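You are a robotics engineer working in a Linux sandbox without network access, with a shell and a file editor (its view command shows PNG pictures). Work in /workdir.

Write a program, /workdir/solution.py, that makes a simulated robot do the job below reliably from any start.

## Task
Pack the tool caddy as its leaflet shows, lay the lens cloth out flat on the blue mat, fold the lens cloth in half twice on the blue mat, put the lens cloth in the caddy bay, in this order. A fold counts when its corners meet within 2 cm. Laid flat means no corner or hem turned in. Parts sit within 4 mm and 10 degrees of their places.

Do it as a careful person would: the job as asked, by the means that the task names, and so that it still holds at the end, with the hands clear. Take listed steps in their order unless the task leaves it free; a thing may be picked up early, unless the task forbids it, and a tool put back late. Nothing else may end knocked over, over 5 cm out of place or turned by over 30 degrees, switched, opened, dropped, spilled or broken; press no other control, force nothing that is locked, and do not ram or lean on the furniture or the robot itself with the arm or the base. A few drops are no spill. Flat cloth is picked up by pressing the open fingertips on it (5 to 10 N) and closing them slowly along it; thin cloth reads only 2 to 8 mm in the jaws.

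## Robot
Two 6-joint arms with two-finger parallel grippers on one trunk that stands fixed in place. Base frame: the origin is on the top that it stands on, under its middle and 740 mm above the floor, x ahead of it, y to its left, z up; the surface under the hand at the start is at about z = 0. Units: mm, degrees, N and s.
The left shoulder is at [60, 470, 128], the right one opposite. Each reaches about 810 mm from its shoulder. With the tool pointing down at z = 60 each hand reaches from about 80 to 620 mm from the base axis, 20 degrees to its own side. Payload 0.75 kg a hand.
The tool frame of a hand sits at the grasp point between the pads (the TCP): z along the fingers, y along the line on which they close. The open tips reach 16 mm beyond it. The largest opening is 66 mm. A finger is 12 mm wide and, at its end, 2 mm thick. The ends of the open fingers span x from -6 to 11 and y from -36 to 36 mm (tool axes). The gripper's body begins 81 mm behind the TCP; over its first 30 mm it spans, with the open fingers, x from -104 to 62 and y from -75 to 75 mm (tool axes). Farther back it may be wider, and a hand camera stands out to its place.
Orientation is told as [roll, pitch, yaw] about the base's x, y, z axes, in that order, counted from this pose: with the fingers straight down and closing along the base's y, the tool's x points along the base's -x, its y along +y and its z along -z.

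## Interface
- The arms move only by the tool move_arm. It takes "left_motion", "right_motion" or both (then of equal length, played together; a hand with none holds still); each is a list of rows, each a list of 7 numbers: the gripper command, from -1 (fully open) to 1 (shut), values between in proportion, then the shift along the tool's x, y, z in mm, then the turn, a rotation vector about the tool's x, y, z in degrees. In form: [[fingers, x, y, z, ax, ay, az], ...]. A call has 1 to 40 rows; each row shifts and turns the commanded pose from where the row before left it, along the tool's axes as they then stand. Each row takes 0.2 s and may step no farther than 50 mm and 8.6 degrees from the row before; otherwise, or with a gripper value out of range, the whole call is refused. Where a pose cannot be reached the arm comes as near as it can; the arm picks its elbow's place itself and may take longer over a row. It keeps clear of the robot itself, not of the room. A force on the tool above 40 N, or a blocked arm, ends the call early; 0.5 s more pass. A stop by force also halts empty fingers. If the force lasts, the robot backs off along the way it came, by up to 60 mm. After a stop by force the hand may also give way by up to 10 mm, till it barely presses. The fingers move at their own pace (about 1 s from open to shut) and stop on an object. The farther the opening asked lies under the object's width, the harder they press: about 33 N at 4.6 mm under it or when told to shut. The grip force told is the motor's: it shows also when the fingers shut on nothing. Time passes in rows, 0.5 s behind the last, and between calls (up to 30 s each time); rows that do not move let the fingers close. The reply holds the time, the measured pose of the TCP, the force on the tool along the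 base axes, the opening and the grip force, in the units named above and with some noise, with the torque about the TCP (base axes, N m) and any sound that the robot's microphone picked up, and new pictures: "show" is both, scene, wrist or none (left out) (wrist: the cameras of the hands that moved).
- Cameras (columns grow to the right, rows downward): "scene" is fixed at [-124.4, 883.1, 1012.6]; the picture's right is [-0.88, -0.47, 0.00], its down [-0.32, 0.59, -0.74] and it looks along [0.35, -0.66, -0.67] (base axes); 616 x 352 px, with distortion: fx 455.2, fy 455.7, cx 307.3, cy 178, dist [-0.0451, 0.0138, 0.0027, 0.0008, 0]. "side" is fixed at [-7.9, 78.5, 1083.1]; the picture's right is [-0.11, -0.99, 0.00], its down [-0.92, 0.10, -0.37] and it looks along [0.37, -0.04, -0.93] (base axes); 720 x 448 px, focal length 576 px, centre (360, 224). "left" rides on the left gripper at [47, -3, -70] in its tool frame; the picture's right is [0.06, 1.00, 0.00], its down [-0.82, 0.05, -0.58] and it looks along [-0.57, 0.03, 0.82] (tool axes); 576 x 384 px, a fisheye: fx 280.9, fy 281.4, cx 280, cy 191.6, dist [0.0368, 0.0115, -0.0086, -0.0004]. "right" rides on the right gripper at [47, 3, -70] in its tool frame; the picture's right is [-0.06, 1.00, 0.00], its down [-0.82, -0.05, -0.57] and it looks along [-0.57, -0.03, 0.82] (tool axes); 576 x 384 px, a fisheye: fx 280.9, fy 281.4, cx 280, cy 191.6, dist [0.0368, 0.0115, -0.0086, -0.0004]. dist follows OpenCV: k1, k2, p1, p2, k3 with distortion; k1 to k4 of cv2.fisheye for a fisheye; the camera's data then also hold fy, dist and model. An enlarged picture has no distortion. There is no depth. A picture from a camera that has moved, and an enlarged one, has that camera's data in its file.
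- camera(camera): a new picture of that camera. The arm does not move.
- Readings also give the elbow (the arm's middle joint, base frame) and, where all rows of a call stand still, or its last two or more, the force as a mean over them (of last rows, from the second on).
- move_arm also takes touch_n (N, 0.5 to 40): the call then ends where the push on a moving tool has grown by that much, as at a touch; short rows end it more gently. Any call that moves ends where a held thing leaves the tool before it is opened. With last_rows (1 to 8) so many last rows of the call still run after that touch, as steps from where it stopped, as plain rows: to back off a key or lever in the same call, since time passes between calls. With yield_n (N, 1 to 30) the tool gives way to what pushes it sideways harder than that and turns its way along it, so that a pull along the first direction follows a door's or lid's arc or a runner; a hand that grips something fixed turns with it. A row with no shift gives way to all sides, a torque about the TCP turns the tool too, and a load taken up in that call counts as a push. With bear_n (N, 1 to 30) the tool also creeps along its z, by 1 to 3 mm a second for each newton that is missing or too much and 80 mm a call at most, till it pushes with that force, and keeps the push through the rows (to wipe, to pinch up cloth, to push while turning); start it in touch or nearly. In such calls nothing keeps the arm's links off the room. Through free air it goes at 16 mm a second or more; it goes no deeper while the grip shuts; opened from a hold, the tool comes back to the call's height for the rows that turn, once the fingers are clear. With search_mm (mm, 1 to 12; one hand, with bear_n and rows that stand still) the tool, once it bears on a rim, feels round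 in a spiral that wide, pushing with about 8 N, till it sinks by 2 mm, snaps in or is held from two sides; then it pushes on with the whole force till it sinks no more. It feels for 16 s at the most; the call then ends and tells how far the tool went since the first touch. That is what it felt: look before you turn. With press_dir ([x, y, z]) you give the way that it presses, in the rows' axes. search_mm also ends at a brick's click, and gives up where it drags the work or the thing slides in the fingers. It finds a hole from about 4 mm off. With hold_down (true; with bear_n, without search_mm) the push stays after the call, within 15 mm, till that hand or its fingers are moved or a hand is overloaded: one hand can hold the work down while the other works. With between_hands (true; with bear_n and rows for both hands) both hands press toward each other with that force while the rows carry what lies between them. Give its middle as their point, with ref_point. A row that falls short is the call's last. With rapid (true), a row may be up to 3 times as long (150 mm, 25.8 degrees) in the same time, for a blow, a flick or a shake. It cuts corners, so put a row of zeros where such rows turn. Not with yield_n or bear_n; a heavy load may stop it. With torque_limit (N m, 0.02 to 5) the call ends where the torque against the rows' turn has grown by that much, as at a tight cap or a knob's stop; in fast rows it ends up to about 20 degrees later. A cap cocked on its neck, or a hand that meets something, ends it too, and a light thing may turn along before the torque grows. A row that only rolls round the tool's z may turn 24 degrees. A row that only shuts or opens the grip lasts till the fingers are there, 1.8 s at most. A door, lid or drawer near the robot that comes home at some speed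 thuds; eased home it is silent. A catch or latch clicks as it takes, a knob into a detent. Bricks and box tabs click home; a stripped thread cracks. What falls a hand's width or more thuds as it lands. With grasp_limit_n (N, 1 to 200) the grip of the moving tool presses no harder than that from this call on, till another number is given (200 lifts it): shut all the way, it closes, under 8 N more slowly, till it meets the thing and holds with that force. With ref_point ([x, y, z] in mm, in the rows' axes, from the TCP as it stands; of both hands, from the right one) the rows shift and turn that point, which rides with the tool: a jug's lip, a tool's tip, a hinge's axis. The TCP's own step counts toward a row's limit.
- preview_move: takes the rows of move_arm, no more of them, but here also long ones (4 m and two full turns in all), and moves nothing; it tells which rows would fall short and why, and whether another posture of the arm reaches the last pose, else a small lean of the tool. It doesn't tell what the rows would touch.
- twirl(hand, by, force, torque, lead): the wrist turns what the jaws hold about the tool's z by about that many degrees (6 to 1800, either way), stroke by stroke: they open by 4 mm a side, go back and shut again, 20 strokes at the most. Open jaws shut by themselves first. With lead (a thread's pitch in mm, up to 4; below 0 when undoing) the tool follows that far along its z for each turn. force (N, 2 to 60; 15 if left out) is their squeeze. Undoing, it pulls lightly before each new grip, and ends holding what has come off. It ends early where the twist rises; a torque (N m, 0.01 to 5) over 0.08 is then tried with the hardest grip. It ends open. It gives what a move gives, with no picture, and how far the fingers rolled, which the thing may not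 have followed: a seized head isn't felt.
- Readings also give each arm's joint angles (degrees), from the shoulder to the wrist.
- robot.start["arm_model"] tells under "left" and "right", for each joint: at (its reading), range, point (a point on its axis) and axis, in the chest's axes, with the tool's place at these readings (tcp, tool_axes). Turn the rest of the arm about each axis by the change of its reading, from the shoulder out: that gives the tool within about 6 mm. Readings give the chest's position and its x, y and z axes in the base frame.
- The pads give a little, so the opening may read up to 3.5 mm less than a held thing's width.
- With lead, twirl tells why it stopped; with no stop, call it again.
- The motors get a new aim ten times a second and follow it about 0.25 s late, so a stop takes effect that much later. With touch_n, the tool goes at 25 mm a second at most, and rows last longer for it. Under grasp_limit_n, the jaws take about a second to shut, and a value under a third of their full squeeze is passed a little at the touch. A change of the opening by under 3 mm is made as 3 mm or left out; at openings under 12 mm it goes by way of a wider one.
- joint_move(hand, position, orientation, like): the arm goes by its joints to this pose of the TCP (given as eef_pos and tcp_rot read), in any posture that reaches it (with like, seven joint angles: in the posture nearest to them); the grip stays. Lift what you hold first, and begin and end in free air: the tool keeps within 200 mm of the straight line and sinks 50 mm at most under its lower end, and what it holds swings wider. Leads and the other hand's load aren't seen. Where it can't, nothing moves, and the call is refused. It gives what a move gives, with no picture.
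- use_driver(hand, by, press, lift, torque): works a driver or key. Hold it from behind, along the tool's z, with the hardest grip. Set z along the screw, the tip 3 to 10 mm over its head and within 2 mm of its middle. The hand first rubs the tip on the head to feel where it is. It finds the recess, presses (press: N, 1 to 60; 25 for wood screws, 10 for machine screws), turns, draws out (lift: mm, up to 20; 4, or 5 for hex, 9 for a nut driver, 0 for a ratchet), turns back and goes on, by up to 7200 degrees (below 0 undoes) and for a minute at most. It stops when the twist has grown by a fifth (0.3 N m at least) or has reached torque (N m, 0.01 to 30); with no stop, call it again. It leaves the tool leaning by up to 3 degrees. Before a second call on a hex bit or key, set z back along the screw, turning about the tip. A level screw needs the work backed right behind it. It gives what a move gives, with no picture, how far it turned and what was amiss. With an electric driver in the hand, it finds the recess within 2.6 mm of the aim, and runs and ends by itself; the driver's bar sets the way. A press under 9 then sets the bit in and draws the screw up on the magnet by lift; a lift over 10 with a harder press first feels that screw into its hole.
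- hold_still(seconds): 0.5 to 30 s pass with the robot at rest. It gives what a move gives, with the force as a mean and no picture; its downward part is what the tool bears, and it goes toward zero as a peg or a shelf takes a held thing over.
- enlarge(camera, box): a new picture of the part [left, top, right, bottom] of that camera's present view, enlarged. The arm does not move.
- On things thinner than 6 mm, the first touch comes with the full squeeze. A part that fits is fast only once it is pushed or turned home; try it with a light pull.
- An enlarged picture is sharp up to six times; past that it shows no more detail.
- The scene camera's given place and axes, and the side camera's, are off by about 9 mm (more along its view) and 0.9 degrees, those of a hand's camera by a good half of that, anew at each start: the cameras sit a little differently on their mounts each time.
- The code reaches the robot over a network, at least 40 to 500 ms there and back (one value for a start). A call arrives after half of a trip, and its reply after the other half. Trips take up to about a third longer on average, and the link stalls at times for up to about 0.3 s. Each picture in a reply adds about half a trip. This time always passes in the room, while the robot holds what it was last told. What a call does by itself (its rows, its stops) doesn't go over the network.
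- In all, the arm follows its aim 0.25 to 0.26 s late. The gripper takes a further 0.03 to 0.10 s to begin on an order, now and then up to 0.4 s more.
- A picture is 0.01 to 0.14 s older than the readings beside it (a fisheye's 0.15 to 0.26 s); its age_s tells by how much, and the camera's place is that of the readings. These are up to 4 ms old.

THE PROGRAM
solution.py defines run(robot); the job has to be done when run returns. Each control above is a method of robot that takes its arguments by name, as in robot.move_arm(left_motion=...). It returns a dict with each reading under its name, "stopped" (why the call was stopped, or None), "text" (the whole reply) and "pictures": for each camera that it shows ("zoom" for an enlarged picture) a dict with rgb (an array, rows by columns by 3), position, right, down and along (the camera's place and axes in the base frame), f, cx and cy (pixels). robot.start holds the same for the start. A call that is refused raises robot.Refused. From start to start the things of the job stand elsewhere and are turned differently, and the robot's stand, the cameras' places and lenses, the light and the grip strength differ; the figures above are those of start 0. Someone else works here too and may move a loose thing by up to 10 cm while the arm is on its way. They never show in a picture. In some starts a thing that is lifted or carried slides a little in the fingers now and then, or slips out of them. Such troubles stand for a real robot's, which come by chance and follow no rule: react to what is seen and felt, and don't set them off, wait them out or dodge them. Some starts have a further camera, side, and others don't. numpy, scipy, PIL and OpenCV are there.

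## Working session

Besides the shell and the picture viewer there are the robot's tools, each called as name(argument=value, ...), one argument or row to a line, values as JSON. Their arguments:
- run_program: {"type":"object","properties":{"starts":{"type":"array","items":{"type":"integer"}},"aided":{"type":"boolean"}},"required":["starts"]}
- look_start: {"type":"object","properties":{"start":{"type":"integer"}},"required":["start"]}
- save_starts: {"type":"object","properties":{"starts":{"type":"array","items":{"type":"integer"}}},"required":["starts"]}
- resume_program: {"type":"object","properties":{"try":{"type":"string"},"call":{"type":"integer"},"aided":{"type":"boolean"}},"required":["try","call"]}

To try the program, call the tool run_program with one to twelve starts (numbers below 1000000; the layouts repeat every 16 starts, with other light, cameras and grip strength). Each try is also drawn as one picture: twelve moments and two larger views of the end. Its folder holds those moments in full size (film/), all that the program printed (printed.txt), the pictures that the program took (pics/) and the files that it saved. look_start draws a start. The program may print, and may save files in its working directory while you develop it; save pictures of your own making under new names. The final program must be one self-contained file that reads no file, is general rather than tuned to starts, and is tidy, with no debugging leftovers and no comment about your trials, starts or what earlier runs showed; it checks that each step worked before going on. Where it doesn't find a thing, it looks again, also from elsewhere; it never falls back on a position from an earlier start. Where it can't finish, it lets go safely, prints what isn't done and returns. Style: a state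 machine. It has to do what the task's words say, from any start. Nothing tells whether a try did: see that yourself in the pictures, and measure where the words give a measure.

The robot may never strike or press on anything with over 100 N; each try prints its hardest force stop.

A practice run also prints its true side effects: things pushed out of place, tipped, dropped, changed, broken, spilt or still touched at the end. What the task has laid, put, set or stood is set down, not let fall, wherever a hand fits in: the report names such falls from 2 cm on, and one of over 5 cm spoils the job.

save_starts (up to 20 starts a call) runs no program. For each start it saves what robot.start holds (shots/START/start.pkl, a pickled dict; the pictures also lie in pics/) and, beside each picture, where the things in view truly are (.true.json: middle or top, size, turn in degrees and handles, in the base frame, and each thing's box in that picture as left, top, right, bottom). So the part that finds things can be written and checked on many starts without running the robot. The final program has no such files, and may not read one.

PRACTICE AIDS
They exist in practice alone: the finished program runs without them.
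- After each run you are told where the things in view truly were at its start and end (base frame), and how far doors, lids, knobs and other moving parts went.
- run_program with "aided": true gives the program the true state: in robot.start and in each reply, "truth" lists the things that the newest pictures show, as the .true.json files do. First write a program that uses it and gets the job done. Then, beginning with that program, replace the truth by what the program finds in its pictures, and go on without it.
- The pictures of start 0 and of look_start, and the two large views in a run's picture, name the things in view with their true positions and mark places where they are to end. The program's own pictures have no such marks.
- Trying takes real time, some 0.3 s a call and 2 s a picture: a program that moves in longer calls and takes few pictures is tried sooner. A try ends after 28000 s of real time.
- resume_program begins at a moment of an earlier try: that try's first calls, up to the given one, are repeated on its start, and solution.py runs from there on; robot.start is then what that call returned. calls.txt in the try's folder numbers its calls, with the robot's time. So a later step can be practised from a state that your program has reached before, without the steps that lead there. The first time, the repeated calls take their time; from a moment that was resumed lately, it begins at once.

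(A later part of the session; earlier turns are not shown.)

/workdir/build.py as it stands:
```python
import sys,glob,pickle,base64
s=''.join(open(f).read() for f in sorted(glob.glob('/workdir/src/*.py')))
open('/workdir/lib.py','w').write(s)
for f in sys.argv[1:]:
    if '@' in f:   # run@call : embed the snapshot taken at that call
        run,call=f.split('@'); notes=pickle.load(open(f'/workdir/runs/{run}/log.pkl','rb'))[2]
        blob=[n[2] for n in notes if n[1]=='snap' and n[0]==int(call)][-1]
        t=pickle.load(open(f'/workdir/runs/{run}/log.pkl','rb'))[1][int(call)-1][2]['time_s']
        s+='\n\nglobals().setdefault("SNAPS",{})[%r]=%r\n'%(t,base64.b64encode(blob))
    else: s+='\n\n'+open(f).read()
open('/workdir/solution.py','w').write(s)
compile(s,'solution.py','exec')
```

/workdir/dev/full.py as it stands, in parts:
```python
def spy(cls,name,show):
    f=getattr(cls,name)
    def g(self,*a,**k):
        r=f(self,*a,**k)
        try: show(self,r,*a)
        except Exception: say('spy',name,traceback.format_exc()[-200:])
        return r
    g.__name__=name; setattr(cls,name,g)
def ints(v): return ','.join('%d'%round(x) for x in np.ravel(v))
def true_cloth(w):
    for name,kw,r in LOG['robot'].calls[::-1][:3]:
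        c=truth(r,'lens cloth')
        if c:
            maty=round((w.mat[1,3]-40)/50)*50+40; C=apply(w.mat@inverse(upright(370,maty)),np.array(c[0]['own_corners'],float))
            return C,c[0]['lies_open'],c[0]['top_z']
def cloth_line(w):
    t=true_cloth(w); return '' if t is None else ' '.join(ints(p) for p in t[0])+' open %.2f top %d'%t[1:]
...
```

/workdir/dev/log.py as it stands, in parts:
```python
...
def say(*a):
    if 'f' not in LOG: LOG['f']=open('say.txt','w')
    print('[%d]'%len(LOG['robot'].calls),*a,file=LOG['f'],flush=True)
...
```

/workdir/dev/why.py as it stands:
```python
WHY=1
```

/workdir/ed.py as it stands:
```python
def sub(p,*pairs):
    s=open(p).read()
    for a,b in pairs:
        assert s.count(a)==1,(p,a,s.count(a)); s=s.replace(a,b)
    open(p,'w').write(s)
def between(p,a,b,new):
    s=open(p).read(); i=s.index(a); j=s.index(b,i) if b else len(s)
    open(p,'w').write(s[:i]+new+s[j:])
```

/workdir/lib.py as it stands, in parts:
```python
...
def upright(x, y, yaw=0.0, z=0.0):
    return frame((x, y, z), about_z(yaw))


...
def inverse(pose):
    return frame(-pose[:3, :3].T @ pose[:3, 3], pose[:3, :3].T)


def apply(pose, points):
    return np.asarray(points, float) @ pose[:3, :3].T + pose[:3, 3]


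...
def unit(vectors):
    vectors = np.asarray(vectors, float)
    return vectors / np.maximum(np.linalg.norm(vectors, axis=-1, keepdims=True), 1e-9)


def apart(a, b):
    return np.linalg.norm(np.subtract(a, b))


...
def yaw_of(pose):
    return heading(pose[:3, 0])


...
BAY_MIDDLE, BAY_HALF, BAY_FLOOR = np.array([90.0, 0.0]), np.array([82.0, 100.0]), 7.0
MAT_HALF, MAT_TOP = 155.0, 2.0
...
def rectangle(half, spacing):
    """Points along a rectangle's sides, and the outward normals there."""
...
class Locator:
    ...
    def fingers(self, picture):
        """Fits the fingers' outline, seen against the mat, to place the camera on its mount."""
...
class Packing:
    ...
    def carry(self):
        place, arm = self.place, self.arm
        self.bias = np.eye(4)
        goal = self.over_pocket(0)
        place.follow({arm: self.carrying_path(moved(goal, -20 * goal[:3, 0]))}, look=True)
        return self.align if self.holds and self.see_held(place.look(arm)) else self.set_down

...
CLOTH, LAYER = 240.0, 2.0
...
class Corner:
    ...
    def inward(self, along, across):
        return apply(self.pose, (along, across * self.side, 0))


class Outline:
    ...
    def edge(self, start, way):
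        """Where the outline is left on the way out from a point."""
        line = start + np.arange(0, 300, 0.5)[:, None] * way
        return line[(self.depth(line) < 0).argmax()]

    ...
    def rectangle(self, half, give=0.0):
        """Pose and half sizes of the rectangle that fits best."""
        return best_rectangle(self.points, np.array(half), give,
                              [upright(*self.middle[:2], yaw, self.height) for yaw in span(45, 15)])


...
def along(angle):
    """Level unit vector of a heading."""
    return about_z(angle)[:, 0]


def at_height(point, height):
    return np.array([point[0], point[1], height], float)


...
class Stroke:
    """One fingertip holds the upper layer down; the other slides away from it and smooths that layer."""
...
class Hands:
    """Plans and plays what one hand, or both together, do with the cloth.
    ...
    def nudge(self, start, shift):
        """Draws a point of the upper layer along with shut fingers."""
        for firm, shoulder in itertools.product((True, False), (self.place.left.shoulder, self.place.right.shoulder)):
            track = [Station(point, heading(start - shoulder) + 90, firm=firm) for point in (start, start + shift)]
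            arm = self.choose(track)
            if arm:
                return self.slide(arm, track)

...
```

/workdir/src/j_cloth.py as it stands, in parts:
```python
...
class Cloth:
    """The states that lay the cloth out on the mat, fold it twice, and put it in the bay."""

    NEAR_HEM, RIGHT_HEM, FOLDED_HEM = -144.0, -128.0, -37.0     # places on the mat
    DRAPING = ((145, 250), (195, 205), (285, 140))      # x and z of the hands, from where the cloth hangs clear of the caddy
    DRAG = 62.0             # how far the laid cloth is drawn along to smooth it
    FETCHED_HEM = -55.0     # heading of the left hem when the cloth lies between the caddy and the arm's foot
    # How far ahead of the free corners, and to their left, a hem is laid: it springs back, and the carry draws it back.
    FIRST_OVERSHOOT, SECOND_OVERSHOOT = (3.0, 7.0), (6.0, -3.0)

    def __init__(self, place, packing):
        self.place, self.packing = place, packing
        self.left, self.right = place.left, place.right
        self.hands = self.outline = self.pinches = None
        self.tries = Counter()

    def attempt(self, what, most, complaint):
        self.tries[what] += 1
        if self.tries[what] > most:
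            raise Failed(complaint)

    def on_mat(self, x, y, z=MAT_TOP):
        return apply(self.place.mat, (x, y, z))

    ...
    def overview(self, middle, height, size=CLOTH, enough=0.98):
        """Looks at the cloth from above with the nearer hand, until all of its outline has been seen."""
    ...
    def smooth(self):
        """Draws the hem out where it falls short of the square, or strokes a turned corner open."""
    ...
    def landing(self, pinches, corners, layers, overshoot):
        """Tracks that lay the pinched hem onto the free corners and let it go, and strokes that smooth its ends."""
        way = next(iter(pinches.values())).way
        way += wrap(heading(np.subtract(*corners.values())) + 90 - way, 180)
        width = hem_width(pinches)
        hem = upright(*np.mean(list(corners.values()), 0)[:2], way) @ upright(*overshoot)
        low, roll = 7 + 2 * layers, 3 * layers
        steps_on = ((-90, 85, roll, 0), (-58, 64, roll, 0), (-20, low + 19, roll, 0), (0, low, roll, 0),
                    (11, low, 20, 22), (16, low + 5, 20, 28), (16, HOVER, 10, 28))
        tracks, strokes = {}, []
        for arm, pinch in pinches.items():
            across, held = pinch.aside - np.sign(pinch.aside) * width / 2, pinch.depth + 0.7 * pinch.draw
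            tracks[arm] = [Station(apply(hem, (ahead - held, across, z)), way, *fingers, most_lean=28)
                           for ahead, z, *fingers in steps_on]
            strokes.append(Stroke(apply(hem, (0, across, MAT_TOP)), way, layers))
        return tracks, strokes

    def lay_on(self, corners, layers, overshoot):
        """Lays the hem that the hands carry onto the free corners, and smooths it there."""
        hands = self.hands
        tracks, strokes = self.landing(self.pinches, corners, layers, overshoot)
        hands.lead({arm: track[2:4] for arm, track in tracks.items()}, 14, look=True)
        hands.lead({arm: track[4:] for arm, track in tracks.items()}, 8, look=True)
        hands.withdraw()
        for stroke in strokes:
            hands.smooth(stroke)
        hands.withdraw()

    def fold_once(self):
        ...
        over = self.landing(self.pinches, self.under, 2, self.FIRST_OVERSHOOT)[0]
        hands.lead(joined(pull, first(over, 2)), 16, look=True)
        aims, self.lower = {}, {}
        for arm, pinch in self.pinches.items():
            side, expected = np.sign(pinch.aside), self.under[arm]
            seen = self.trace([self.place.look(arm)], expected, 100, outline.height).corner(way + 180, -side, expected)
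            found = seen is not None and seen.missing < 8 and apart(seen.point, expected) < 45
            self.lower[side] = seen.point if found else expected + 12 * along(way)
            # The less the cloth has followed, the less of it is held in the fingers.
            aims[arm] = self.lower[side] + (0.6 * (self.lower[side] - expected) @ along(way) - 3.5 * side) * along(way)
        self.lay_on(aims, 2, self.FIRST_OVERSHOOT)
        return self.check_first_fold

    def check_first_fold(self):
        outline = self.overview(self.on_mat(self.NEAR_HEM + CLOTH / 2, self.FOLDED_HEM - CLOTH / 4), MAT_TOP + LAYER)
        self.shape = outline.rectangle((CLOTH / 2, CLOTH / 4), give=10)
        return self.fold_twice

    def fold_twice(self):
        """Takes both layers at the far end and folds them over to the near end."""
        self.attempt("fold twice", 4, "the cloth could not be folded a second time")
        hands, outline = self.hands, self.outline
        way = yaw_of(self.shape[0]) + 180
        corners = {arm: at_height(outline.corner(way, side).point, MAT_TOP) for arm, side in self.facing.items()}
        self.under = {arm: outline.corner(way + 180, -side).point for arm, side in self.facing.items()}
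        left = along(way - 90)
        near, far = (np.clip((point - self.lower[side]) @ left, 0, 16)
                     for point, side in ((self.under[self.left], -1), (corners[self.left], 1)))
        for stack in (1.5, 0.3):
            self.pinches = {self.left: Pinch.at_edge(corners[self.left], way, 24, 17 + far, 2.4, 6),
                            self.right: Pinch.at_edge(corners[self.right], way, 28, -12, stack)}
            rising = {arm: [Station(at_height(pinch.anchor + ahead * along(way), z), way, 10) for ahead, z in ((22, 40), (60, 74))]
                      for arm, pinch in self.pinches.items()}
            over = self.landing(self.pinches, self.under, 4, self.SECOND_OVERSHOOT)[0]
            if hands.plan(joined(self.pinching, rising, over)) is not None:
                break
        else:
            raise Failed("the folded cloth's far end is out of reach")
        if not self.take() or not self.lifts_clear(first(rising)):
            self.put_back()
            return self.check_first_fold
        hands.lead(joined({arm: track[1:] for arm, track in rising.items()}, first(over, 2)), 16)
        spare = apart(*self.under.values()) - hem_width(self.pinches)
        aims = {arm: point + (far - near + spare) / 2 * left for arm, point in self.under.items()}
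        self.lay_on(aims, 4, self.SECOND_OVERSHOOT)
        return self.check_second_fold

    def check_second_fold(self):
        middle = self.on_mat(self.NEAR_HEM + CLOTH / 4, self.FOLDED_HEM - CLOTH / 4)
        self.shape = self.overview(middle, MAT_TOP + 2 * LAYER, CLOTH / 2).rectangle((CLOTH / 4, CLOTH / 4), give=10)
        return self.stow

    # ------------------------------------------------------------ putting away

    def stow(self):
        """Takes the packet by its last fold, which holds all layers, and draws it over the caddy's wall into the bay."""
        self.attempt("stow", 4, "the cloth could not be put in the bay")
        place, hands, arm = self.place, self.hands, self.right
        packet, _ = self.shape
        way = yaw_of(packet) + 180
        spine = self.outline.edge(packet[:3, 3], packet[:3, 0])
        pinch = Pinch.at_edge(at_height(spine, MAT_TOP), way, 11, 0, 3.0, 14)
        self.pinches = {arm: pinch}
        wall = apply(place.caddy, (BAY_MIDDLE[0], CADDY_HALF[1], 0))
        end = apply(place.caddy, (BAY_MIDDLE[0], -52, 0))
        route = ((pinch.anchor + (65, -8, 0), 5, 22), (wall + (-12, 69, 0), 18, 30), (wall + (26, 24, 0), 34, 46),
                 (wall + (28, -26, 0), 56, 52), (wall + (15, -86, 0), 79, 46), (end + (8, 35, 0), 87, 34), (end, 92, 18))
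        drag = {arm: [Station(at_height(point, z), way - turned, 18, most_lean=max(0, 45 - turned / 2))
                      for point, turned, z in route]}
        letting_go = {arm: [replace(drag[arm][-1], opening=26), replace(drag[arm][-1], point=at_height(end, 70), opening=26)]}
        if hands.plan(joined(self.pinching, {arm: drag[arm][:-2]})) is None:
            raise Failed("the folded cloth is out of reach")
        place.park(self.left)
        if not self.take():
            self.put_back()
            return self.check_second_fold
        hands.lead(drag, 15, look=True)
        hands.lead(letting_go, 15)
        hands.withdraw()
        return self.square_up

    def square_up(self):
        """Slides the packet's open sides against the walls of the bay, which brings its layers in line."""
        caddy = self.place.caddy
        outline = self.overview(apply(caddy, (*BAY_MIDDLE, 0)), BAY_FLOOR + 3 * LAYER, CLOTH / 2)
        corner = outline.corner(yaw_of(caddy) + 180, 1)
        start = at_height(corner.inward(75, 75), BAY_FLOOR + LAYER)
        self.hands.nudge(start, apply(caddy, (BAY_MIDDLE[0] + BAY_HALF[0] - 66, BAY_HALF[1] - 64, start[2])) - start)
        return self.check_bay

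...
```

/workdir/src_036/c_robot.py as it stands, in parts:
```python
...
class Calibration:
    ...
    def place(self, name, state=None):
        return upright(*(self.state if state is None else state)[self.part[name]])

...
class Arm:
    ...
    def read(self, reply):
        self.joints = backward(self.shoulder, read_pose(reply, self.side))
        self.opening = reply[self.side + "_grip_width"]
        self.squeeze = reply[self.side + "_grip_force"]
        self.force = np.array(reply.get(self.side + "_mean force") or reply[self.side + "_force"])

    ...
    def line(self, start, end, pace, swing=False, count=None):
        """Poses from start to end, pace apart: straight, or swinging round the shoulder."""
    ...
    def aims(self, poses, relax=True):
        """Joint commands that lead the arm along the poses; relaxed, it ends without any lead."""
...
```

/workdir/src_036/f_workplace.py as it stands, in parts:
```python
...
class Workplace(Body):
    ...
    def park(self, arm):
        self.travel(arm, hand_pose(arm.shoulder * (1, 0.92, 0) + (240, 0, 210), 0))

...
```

```bash
cd /workdir && for s in 56 59 61 62 66; do grep -h "stow stack" runs/039_start$s/say.txt; sed -n '/>> check_second_fold/,/>> check_bay/p' runs/039_start$s/say.txt | grep -E "overview|fitted|pinch r|nudge|lead r.* o[12]\.[0-9] " | cut -c1-170; done; grep -n "ROUND_BAY\s*=\|BAY_" src/d_fixtures.py | head
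```

```text
[26] stow stack 5.5
[328]   overview area 0.285 in view 1.00 | true 236,117,3 229,99,17 221,114,6 236,121,5 open 0.28 top 20
[333]     fitted [0. 0.] G16 aside 0
[338]     lead r 330,58,20 o1.9 F5,6,0 | 236,117,3 234,102,19 221,115,6 236,122,5 open 0.27 top 27
[338]     pinch r at 329,58,2 G16 o1.9
[339]     lead r 483,-194,24 o1.9 F-1,1,2 | 521,-84,8 510,-86,24 519,-71,10 530,-86,10 open 0.27 top 41
[342]   overview area 0.287 in view 1.00 | true 521,-84,8 510,-87,24 519,-71,10 530,-86,9 open 0.29 top 26
[349]     nudge 499,-109,9 47,48,0 tip 549,-57,54 | 567,-42,8 558,-46,28 565,-41,27 569,-50,17 open 0.23 top 42
[26] stow stack 5.5
[339]   overview area 0.283 in view 1.00 | true 219,107,3 223,100,17 211,117,3 213,106,6 open 0.29 top 23
[344]     fitted [0. 0.] G16 aside 0
[349]     lead r 314,53,17 o2.0 F2,2,0 | 219,107,3 231,109,18 219,123,4 213,107,7 open 0.26 top 34
[349]     pinch r at 317,54,2 G16 o2.0
[350]     lead r 485,-200,20 o2.0 F2,2,3 | 532,-83,9 537,-113,22 547,-99,10 529,-88,15 open 0.26 top 38
[353]   overview area 0.270 in view 1.00 | true 532,-83,9 537,-112,22 547,-99,10 529,-88,15 open 0.26 top 35
[360]     nudge 516,-116,9 35,48,0 tip 554,-66,55 | 564,-51,19 564,-67,28 571,-55,8 564,-51,24 open 0.24 top 34
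[26] stow stack 2.5
[409]   overview area 0.283 in view 1.00 | true 237,119,3 238,118,18 223,127,10 235,121,3 open 0.28 top 25
[414]     fitted [-1.5 -0. ] G16 aside 0
[419]     pinch r at 330,65,2 G16 o3.2
[423]   overview area 0.276 in view 1.00 | true 529,-78,8 524,-96,25 528,-67,19 528,-80,9 open 0.27 top 35
[430]     nudge 503,-102,9 47,48,0 tip 555,-53,57 | 573,-42,9 565,-54,34 573,-39,31 573,-41,18 open 0.23 top 34
[26] stow stack 2.5
[292]   overview area 0.288 in view 1.00 | true 220,112,3 213,110,19 203,121,9 216,112,3 open 0.29 top 24
[297]     fitted [0. 0.] G16 aside 0
[302]     pinch r at 313,61,2 G16 o3.4
[306]   overview area 0.283 in view 1.00 | true 518,-89,8 514,-95,24 524,-78,18 518,-90,9 open 0.28 top 32
[313]     nudge 497,-110,9 49,50,0 tip 547,-58,58 | 566,-44,8 560,-52,27 566,-54,27 565,-46,15 open 0.23 top 32
[27] stow stack 5.5
[319]   overview area 0.286 in view 1.00 | true 230,62,3 243,70,5 229,67,15 235,57,4 open 0.29 top 26
[324]     fitted [-2.5  0.1] G16 aside 0
[329]     lead r 334,1,19 o1.7 F4,5,0 | 230,62,3 257,70,5 237,66,17 235,57,6 open 0.26 top 27
[329]     pinch r at 332,0,2 G16 o1.7
[330]     lead r 485,-243,18 o1.7 F0,0,0 | 549,-129,8 554,-156,11 549,-137,23 544,-137,12 open 0.26 top 34
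[333]   overview area 0.265 in view 1.00 | true 549,-128,8 555,-156,11 549,-137,22 544,-137,12 open 0.26 top 34
[340]     nudge 521,-165,9 28,56,0 tip 551,-104,55 | 570,-90,8 571,-107,12 570,-96,25 568,-91,17 open 0.23 top 35
8:BAY_MIDDLE, BAY_HALF, BAY_FLOOR = np.array([90.0, 0.0]), np.array([82.0, 100.0]), 7.0
96:             (level(grid(span(60, 30), span(80, 40)) + BAY_MIDDLE, BAY_FLOOR), orange, 1.0),
```

```bash
cd /workdir
cat > tmp/e1.py <<'E'
from ed import *
p='src/j_cloth.py'
sub(p,
("FIRST_OVERSHOOT, SECOND_OVERSHOOT = (3.0, 7.0), (6.0, -3.0)","FIRST_OVERSHOOT, SECOND_OVERSHOOT = (3.0, 5.0), (8.0, -3.0)"),
("""            strokes.append(Stroke(apply(hem, (0, across, MAT_TOP)), way, layers))
""","""            strokes[arm] = Stroke(apply(hem, (0, across, MAT_TOP)), way, layers)
"""),
("tracks, strokes = {}, []","tracks, strokes = {}, {}"),
("""    def lay_on(self, corners, layers, overshoot):
        \"\"\"Lays the hem that the hands carry onto the free corners, and smooths it there.\"\"\"""",
"""    def lay_on(self, corners, layers, overshoot, creased=None):
        \"\"\"Lays the hem that the hands carry onto the free corners, and smooths its ends, but for a creased one.\"\"\""""),
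("""        for stroke in strokes:
            hands.smooth(stroke)
""","""        for arm, stroke in strokes.items():
            if arm is not creased:
                hands.smooth(stroke)
"""),
("""            # The less the cloth has followed, the less of it is held in the fingers.
            aims[arm] = self.lower[side] + (0.6 * (self.lower[side] - expected) @ along(way) - 3.5 * side) * along(way)
""","""            # The less the cloth has followed, the less of it is held in the fingers.
            short = self.FLIP[arm.side] if side > 0 else -3.5
            aims[arm] = self.lower[side] + (0.6 * (self.lower[side] - expected) @ along(way) - short) * along(way)
"""),
("""    def __init__(self, place, packing):""","""    FLIP = {"left": 12.0, "right": 2.0}     # how much farther a far corner unrolls as that hand lets it go

    def __init__(self, place, packing):"""),
("self.lay_on(aims, 4, self.SECOND_OVERSHOOT)","self.lay_on(aims, 4, self.SECOND_OVERSHOOT, creased=self.right)"),
("way, 11, 0, 3.0, 14)","way, 16, 0, 2.5)"),
)
between(p,"    def check_first_fold(self):","    def fold_twice(self):",'''    def even_out(self, corners, way, fold):
        """Draws the upper layer along where it misses one of the lower corners. Tells whether it had to.

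        A layer that overshoots shows in the outline; one that falls short leaves the lower layer too long.
        """
        outline, ahead = self.outline, along(way)
        for corner in corners:
            outward = unit(2 * corner - sum(corners))
            inside = corner - 24 * ahead - 18 * outward
            hem, crease = outline.edge(inside, ahead), outline.edge(inside, -ahead)
            beyond = (hem - corner) @ ahead
            if beyond < 5:
                beyond = min(0.0, CLOTH - 2 - 2 * apart(hem, crease))
            miss = beyond * ahead + max(0.0, (outline.edge(inside, outward) - corner) @ outward) * outward
            if np.linalg.norm(miss) > (17 if self.tries[fold] < 3 else 26):
                self.attempt(fold, 5, f"the corners of the cloth's {fold} do not meet")
                self.hands.nudge(outline.inside(inside + miss, 14), -0.75 * miss)
                return True
        return False

    def check_first_fold(self):
        outline = self.overview(self.on_mat(self.NEAR_HEM + CLOTH / 2, self.FOLDED_HEM - CLOTH / 4), MAT_TOP + LAYER)
        self.shape = outline.rectangle((CLOTH / 2, CLOTH / 4), give=10)
        uneven = self.even_out(list(self.lower.values()), yaw_of(self.shape[0]) + 90, "first fold")
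        return self.check_first_fold if uneven else self.fold_twice

''')
between(p,"    def check_second_fold(self):","    # ------------------------------------------------------------ putting away",'''    def check_second_fold(self):
        middle = self.on_mat(self.NEAR_HEM + CLOTH / 4, self.FOLDED_HEM - CLOTH / 4)
        self.shape = self.overview(middle, MAT_TOP + 2 * LAYER, CLOTH / 2).rectangle((CLOTH / 4, CLOTH / 4), give=10)
        uneven = self.even_out(list(self.under.values()), yaw_of(self.shape[0]) + 180, "second fold")
        return self.check_second_fold if uneven else self.stow

''')
s=open(p).read()
s=s[:s.index("    def square_up(self):")]+'''    def in_bay(self):
        """Looks at the cloth in the bay, and gives its outline's points from the bay's middle."""
        bay = self.place.caddy @ upright(*BAY_MIDDLE)
        return apply(inverse(bay), self.overview(bay[:3, 3], BAY_FLOOR + 3 * LAYER, CLOTH / 2).points)[:, :2]

    def square_up(self):
        """Slides the packet's open end against the wall of the bay, which brings its layers in line."""
        caddy = self.place.caddy
        points = self.in_bay()
        start = at_height(self.outline.corner(yaw_of(caddy) + 180, 1).inward(45, 42), BAY_FLOOR + LAYER)
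        near_corner = points[points[:, 0] > points[:, 0].max() - 50]
        self.hands.nudge(start, (BAY_HALF[1] + 11 - np.percentile(near_corner[:, 1], 92)) * caddy[:3, 1])
        return self.check_bay

    def check_bay(self):
        """Checks that none of the cloth hangs over the bay's walls, and takes the hands away."""
        points = self.in_bay()
        over = np.sign(points) * np.maximum(np.abs(points) - BAY_HALF - 12, 0)
        if over.any():
            self.attempt("draw in", 3, "the cloth hangs out of its bay")
            shift = -(over.max(0) + over.min(0))
            self.hands.nudge(at_height(self.outline.middle, BAY_FLOOR + LAYER), self.place.caddy[:3, :2] @ (shift + 10 * np.sign(shift)))
            return self.check_bay
        for arm in (self.left, self.right):
            self.place.park(arm)
        return None
'''
open(p,'w').write(s)
E
PYTHONPATH=. python3 tmp/e1.py && cat dryc.py | head -70 && grep -n "def park" -A14 src/f_workplace.py src/c_robot.py
```

```text
"""dry run of the cloth states with a scripted outline"""
from fake import *
import fake,os,time
def room(w):
    w.backdrop=[s.placed(w.caddy) for s in (S.LEAFLET,S.WALL)]; w.right_edge=w.caddy[1,3]-470; return w
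S.begin=lambda robot:room(fake.begin(robot)); S.Logged.save=lambda s:0; S.FROM=os.environ.get('FROM','find'); S.Locator.mat=lambda *a:None
class Flat:
    def __init__(self,poly):
        self.camera=frame((300,0,1e5)); im=np.zeros((2000,2000),np.float32); cv2.fillPoly(im,[np.round(np.array(poly)[:,:2]+1000).astype(np.int32)],1); self.colours={'yellow':im}
    def shows(self,p): return np.ones(len(p),bool)
    def project(self,p): return p[:,:2]+1000
def box(x0,x1,y0,y1): return [(x0,y0),(x1,y0),(x1,y1),(x0,y1)]
def trace(c,pictures,middle,reach,height,cell=1.25):
    import inspect
    names=[f.function for f in inspect.stack()]; m=c.place.mat[1,3]; x=370+c.NEAR_HEM
    C=[t for t in c.place.robot.start['truth'] if t['name']=='lens cloth'][0]['own_corners']
    if 'find' in names or 'fetch' in names and 'take' not in names and c.right.tip[1]<-300 and not getattr(c,'slid',0): poly=C
    elif 'fetch' in names or ('lift' in names or 'look_again' in names) and c.tries['lift']<4: c.slid=1; x0={90:105,140:145,190:160}[round(m)]; poly=apply(upright(x0,-152,-48),level([(0,0),(240,0),(240,-150),(0,-200)],0))
    elif 'inspect' in names or 'turn_over' in names or 'fold_once' in names and 'take' in names or 'smooth' in names: poly=box(x,x+240,m+c.RIGHT_HEM,m+c.RIGHT_HEM+240)
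    elif 'fold_once' in names: poly=box(x,x+240,m-200,m+c.FOLDED_HEM)
    elif 'check_first_fold' in names or 'fold_twice' in names: poly=box(x,x+242,m+c.FOLDED_HEM-119,m+c.FOLDED_HEM)
    elif 'check_bay' in names or 'square_up' in names: poly=box(420,540,m-340,m-220)
    else: poly=box(x,x+120,m+c.FOLDED_HEM-119,m+c.FOLDED_HEM)
    if 'fetch' in names: c.slid=1
    return S.Outline([Flat(poly)],middle,reach,height,(),cell)
S.Cloth.trace=trace; S.cloth_at=lambda p,s:np.zeros(len(s),bool)
fetch=S.Cloth.fetch
def fetch2(c): c.slid=1; return fetch(c)
fetch2.__name__='fetch'; S.Cloth.fetch=fetch2
for s in map(int,sys.argv[1:]):
    print('=====',s); S.LOG['f']=open(f'tmp/dry{s}.txt','w'); S.run(Fake(s))
src/f_workplace.py:51:    def park(self, arm):
src/f_workplace.py-52-        self.travel(arm, hand_pose(arm.shoulder * (1, 0.92, 0) + (240, 0, 210), 0))
src/f_workplace.py-53-
src/f_workplace.py-54-    def make_room(self, arm, point):
src/f_workplace.py-55-        """Takes the other hand out of the way of one that is to work at a point."""
src/f_workplace.py-56-        other = self.left if arm is self.right else self.right
src/f_workplace.py-57-        if abs(other.tip[1] - point[1]) < 300:
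src/f_workplace.py-58-            self.travel(other, hand_pose((260, point[1] + np.sign(other.shoulder[1]) * 340, 190), 0))
src/f_workplace.py-59-
src/f_workplace.py-60-    def view(self, arm, pose):
src/f_workplace.py-61-        self.travel(arm, pose, look=True, height=min(self.TRAVEL, max(pose[2, 3], arm.pose[2, 3])))
src/f_workplace.py-62-        return self.look(arm)
src/f_workplace.py-63-
src/f_workplace.py-64-    def views(self, arm, poses):
src/f_workplace.py-65-        """Pictures from those of the poses that the arm reaches."""
```

```bash
cd /workdir && cat > dev/x10.py <<'E'
def corner_near(w,p):
    t=true_cloth(w)
    return '' if t is None else ' '.join(ints(q) for q in t[0] if np.linalg.norm(q-p)<45)
spy(Hands,'smooth',lambda h,r,s:say('    stroke layers',s.layers,'end',ints(s.end),'|',corner_near(h.place,s.end)))
spy(Cloth,'lifts_clear',lambda c,r,*a:say('    lifts clear',r))
def nudge2(h,start,shift,f=Hands.nudge):
    f(h,start,shift); say('    nudge',ints(start),ints(shift),'tip',*[ints(a.tip) for a in h.holds],'|',cloth_line(h.place))
Hands.nudge=nudge2
spy(Cloth,'even_out',lambda c,r,corners,*a:say('    even',r,*[ints(p) for p in corners]))
E
python3 build.py dev/log.py dev/why.py dev/full.py dev/x10.py && timeout 500 python3 dryc.py 0 1 7 2>&1 | tail -20; tail -22 tmp/dry1.txt | cut -c1-160
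```

```text
===== 0
{} 338
===== 1
{} 331
===== 7
{} 341
[82] >> check_second_fold
[84]   overview area 0.253 in view 1.00 | true 179,-535,1 191,-646,1 429,-610,1 415,-529,1 open 0.42 top 31
[84]     even False 226,53,4 226,-66,4
[84] << check_second_fold shape 286,-6 -0.0 [120.  118.8] t=258 cpu=0.1
[84] >> stow
[84]   plan 0 [('r', -1, 0)]
[87]     lead r 345,-6,48 o28.0 F0,0,0 | 179,-535,1 191,-646,1 429,-610,1 415,-529,1 open 0.42 top 31
[87]     fitted [0. 0.] G16 aside 0
[90]     press r F0,0,12 off [ 0.  -0.  -1.3] tilt [-0.  0.]
[92]     lead r 331,-6,18 o1.8 F0,0,0 | 179,-535,1 191,-646,1 429,-610,1 415,-529,1 open 0.42 top 31
[92]     pinch r at 331,-6,2 G16 o1.8
[93]     lead r 482,-242,18 o1.8 F0,0,0 | 179,-535,1 191,-646,1 429,-610,1 415,-529,1 open 0.42 top 31
[95] << stow  t=294 cpu=0.2
[95] >> square_up
[96]   overview area 0.253 in view 1.00 | true 179,-535,1 191,-646,1 429,-610,1 415,-529,1 open 0.42 top 31
[96]   plan 0 [('r', 1, 0)]
[98]     lead r 495,-172,54 o1.8 F0,0,0 | 179,-535,1 191,-646,1 429,-610,1 415,-529,1 open 0.42 top 31
[101]     nudge 494,-172,9 0,51,0 tip 495,-121,54 | 179,-535,1 191,-646,1 429,-610,1 415,-529,1 open 0.42 top 31
[101] << square_up  t=317 cpu=0.1
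[101] >> check_bay
[103]   overview area 0.253 in view 1.00 | true 179,-535,1 191,-646,1 429,-610,1 415,-529,1 open 0.42 top 31
[105] << check_bay  t=331 cpu=0.1
```

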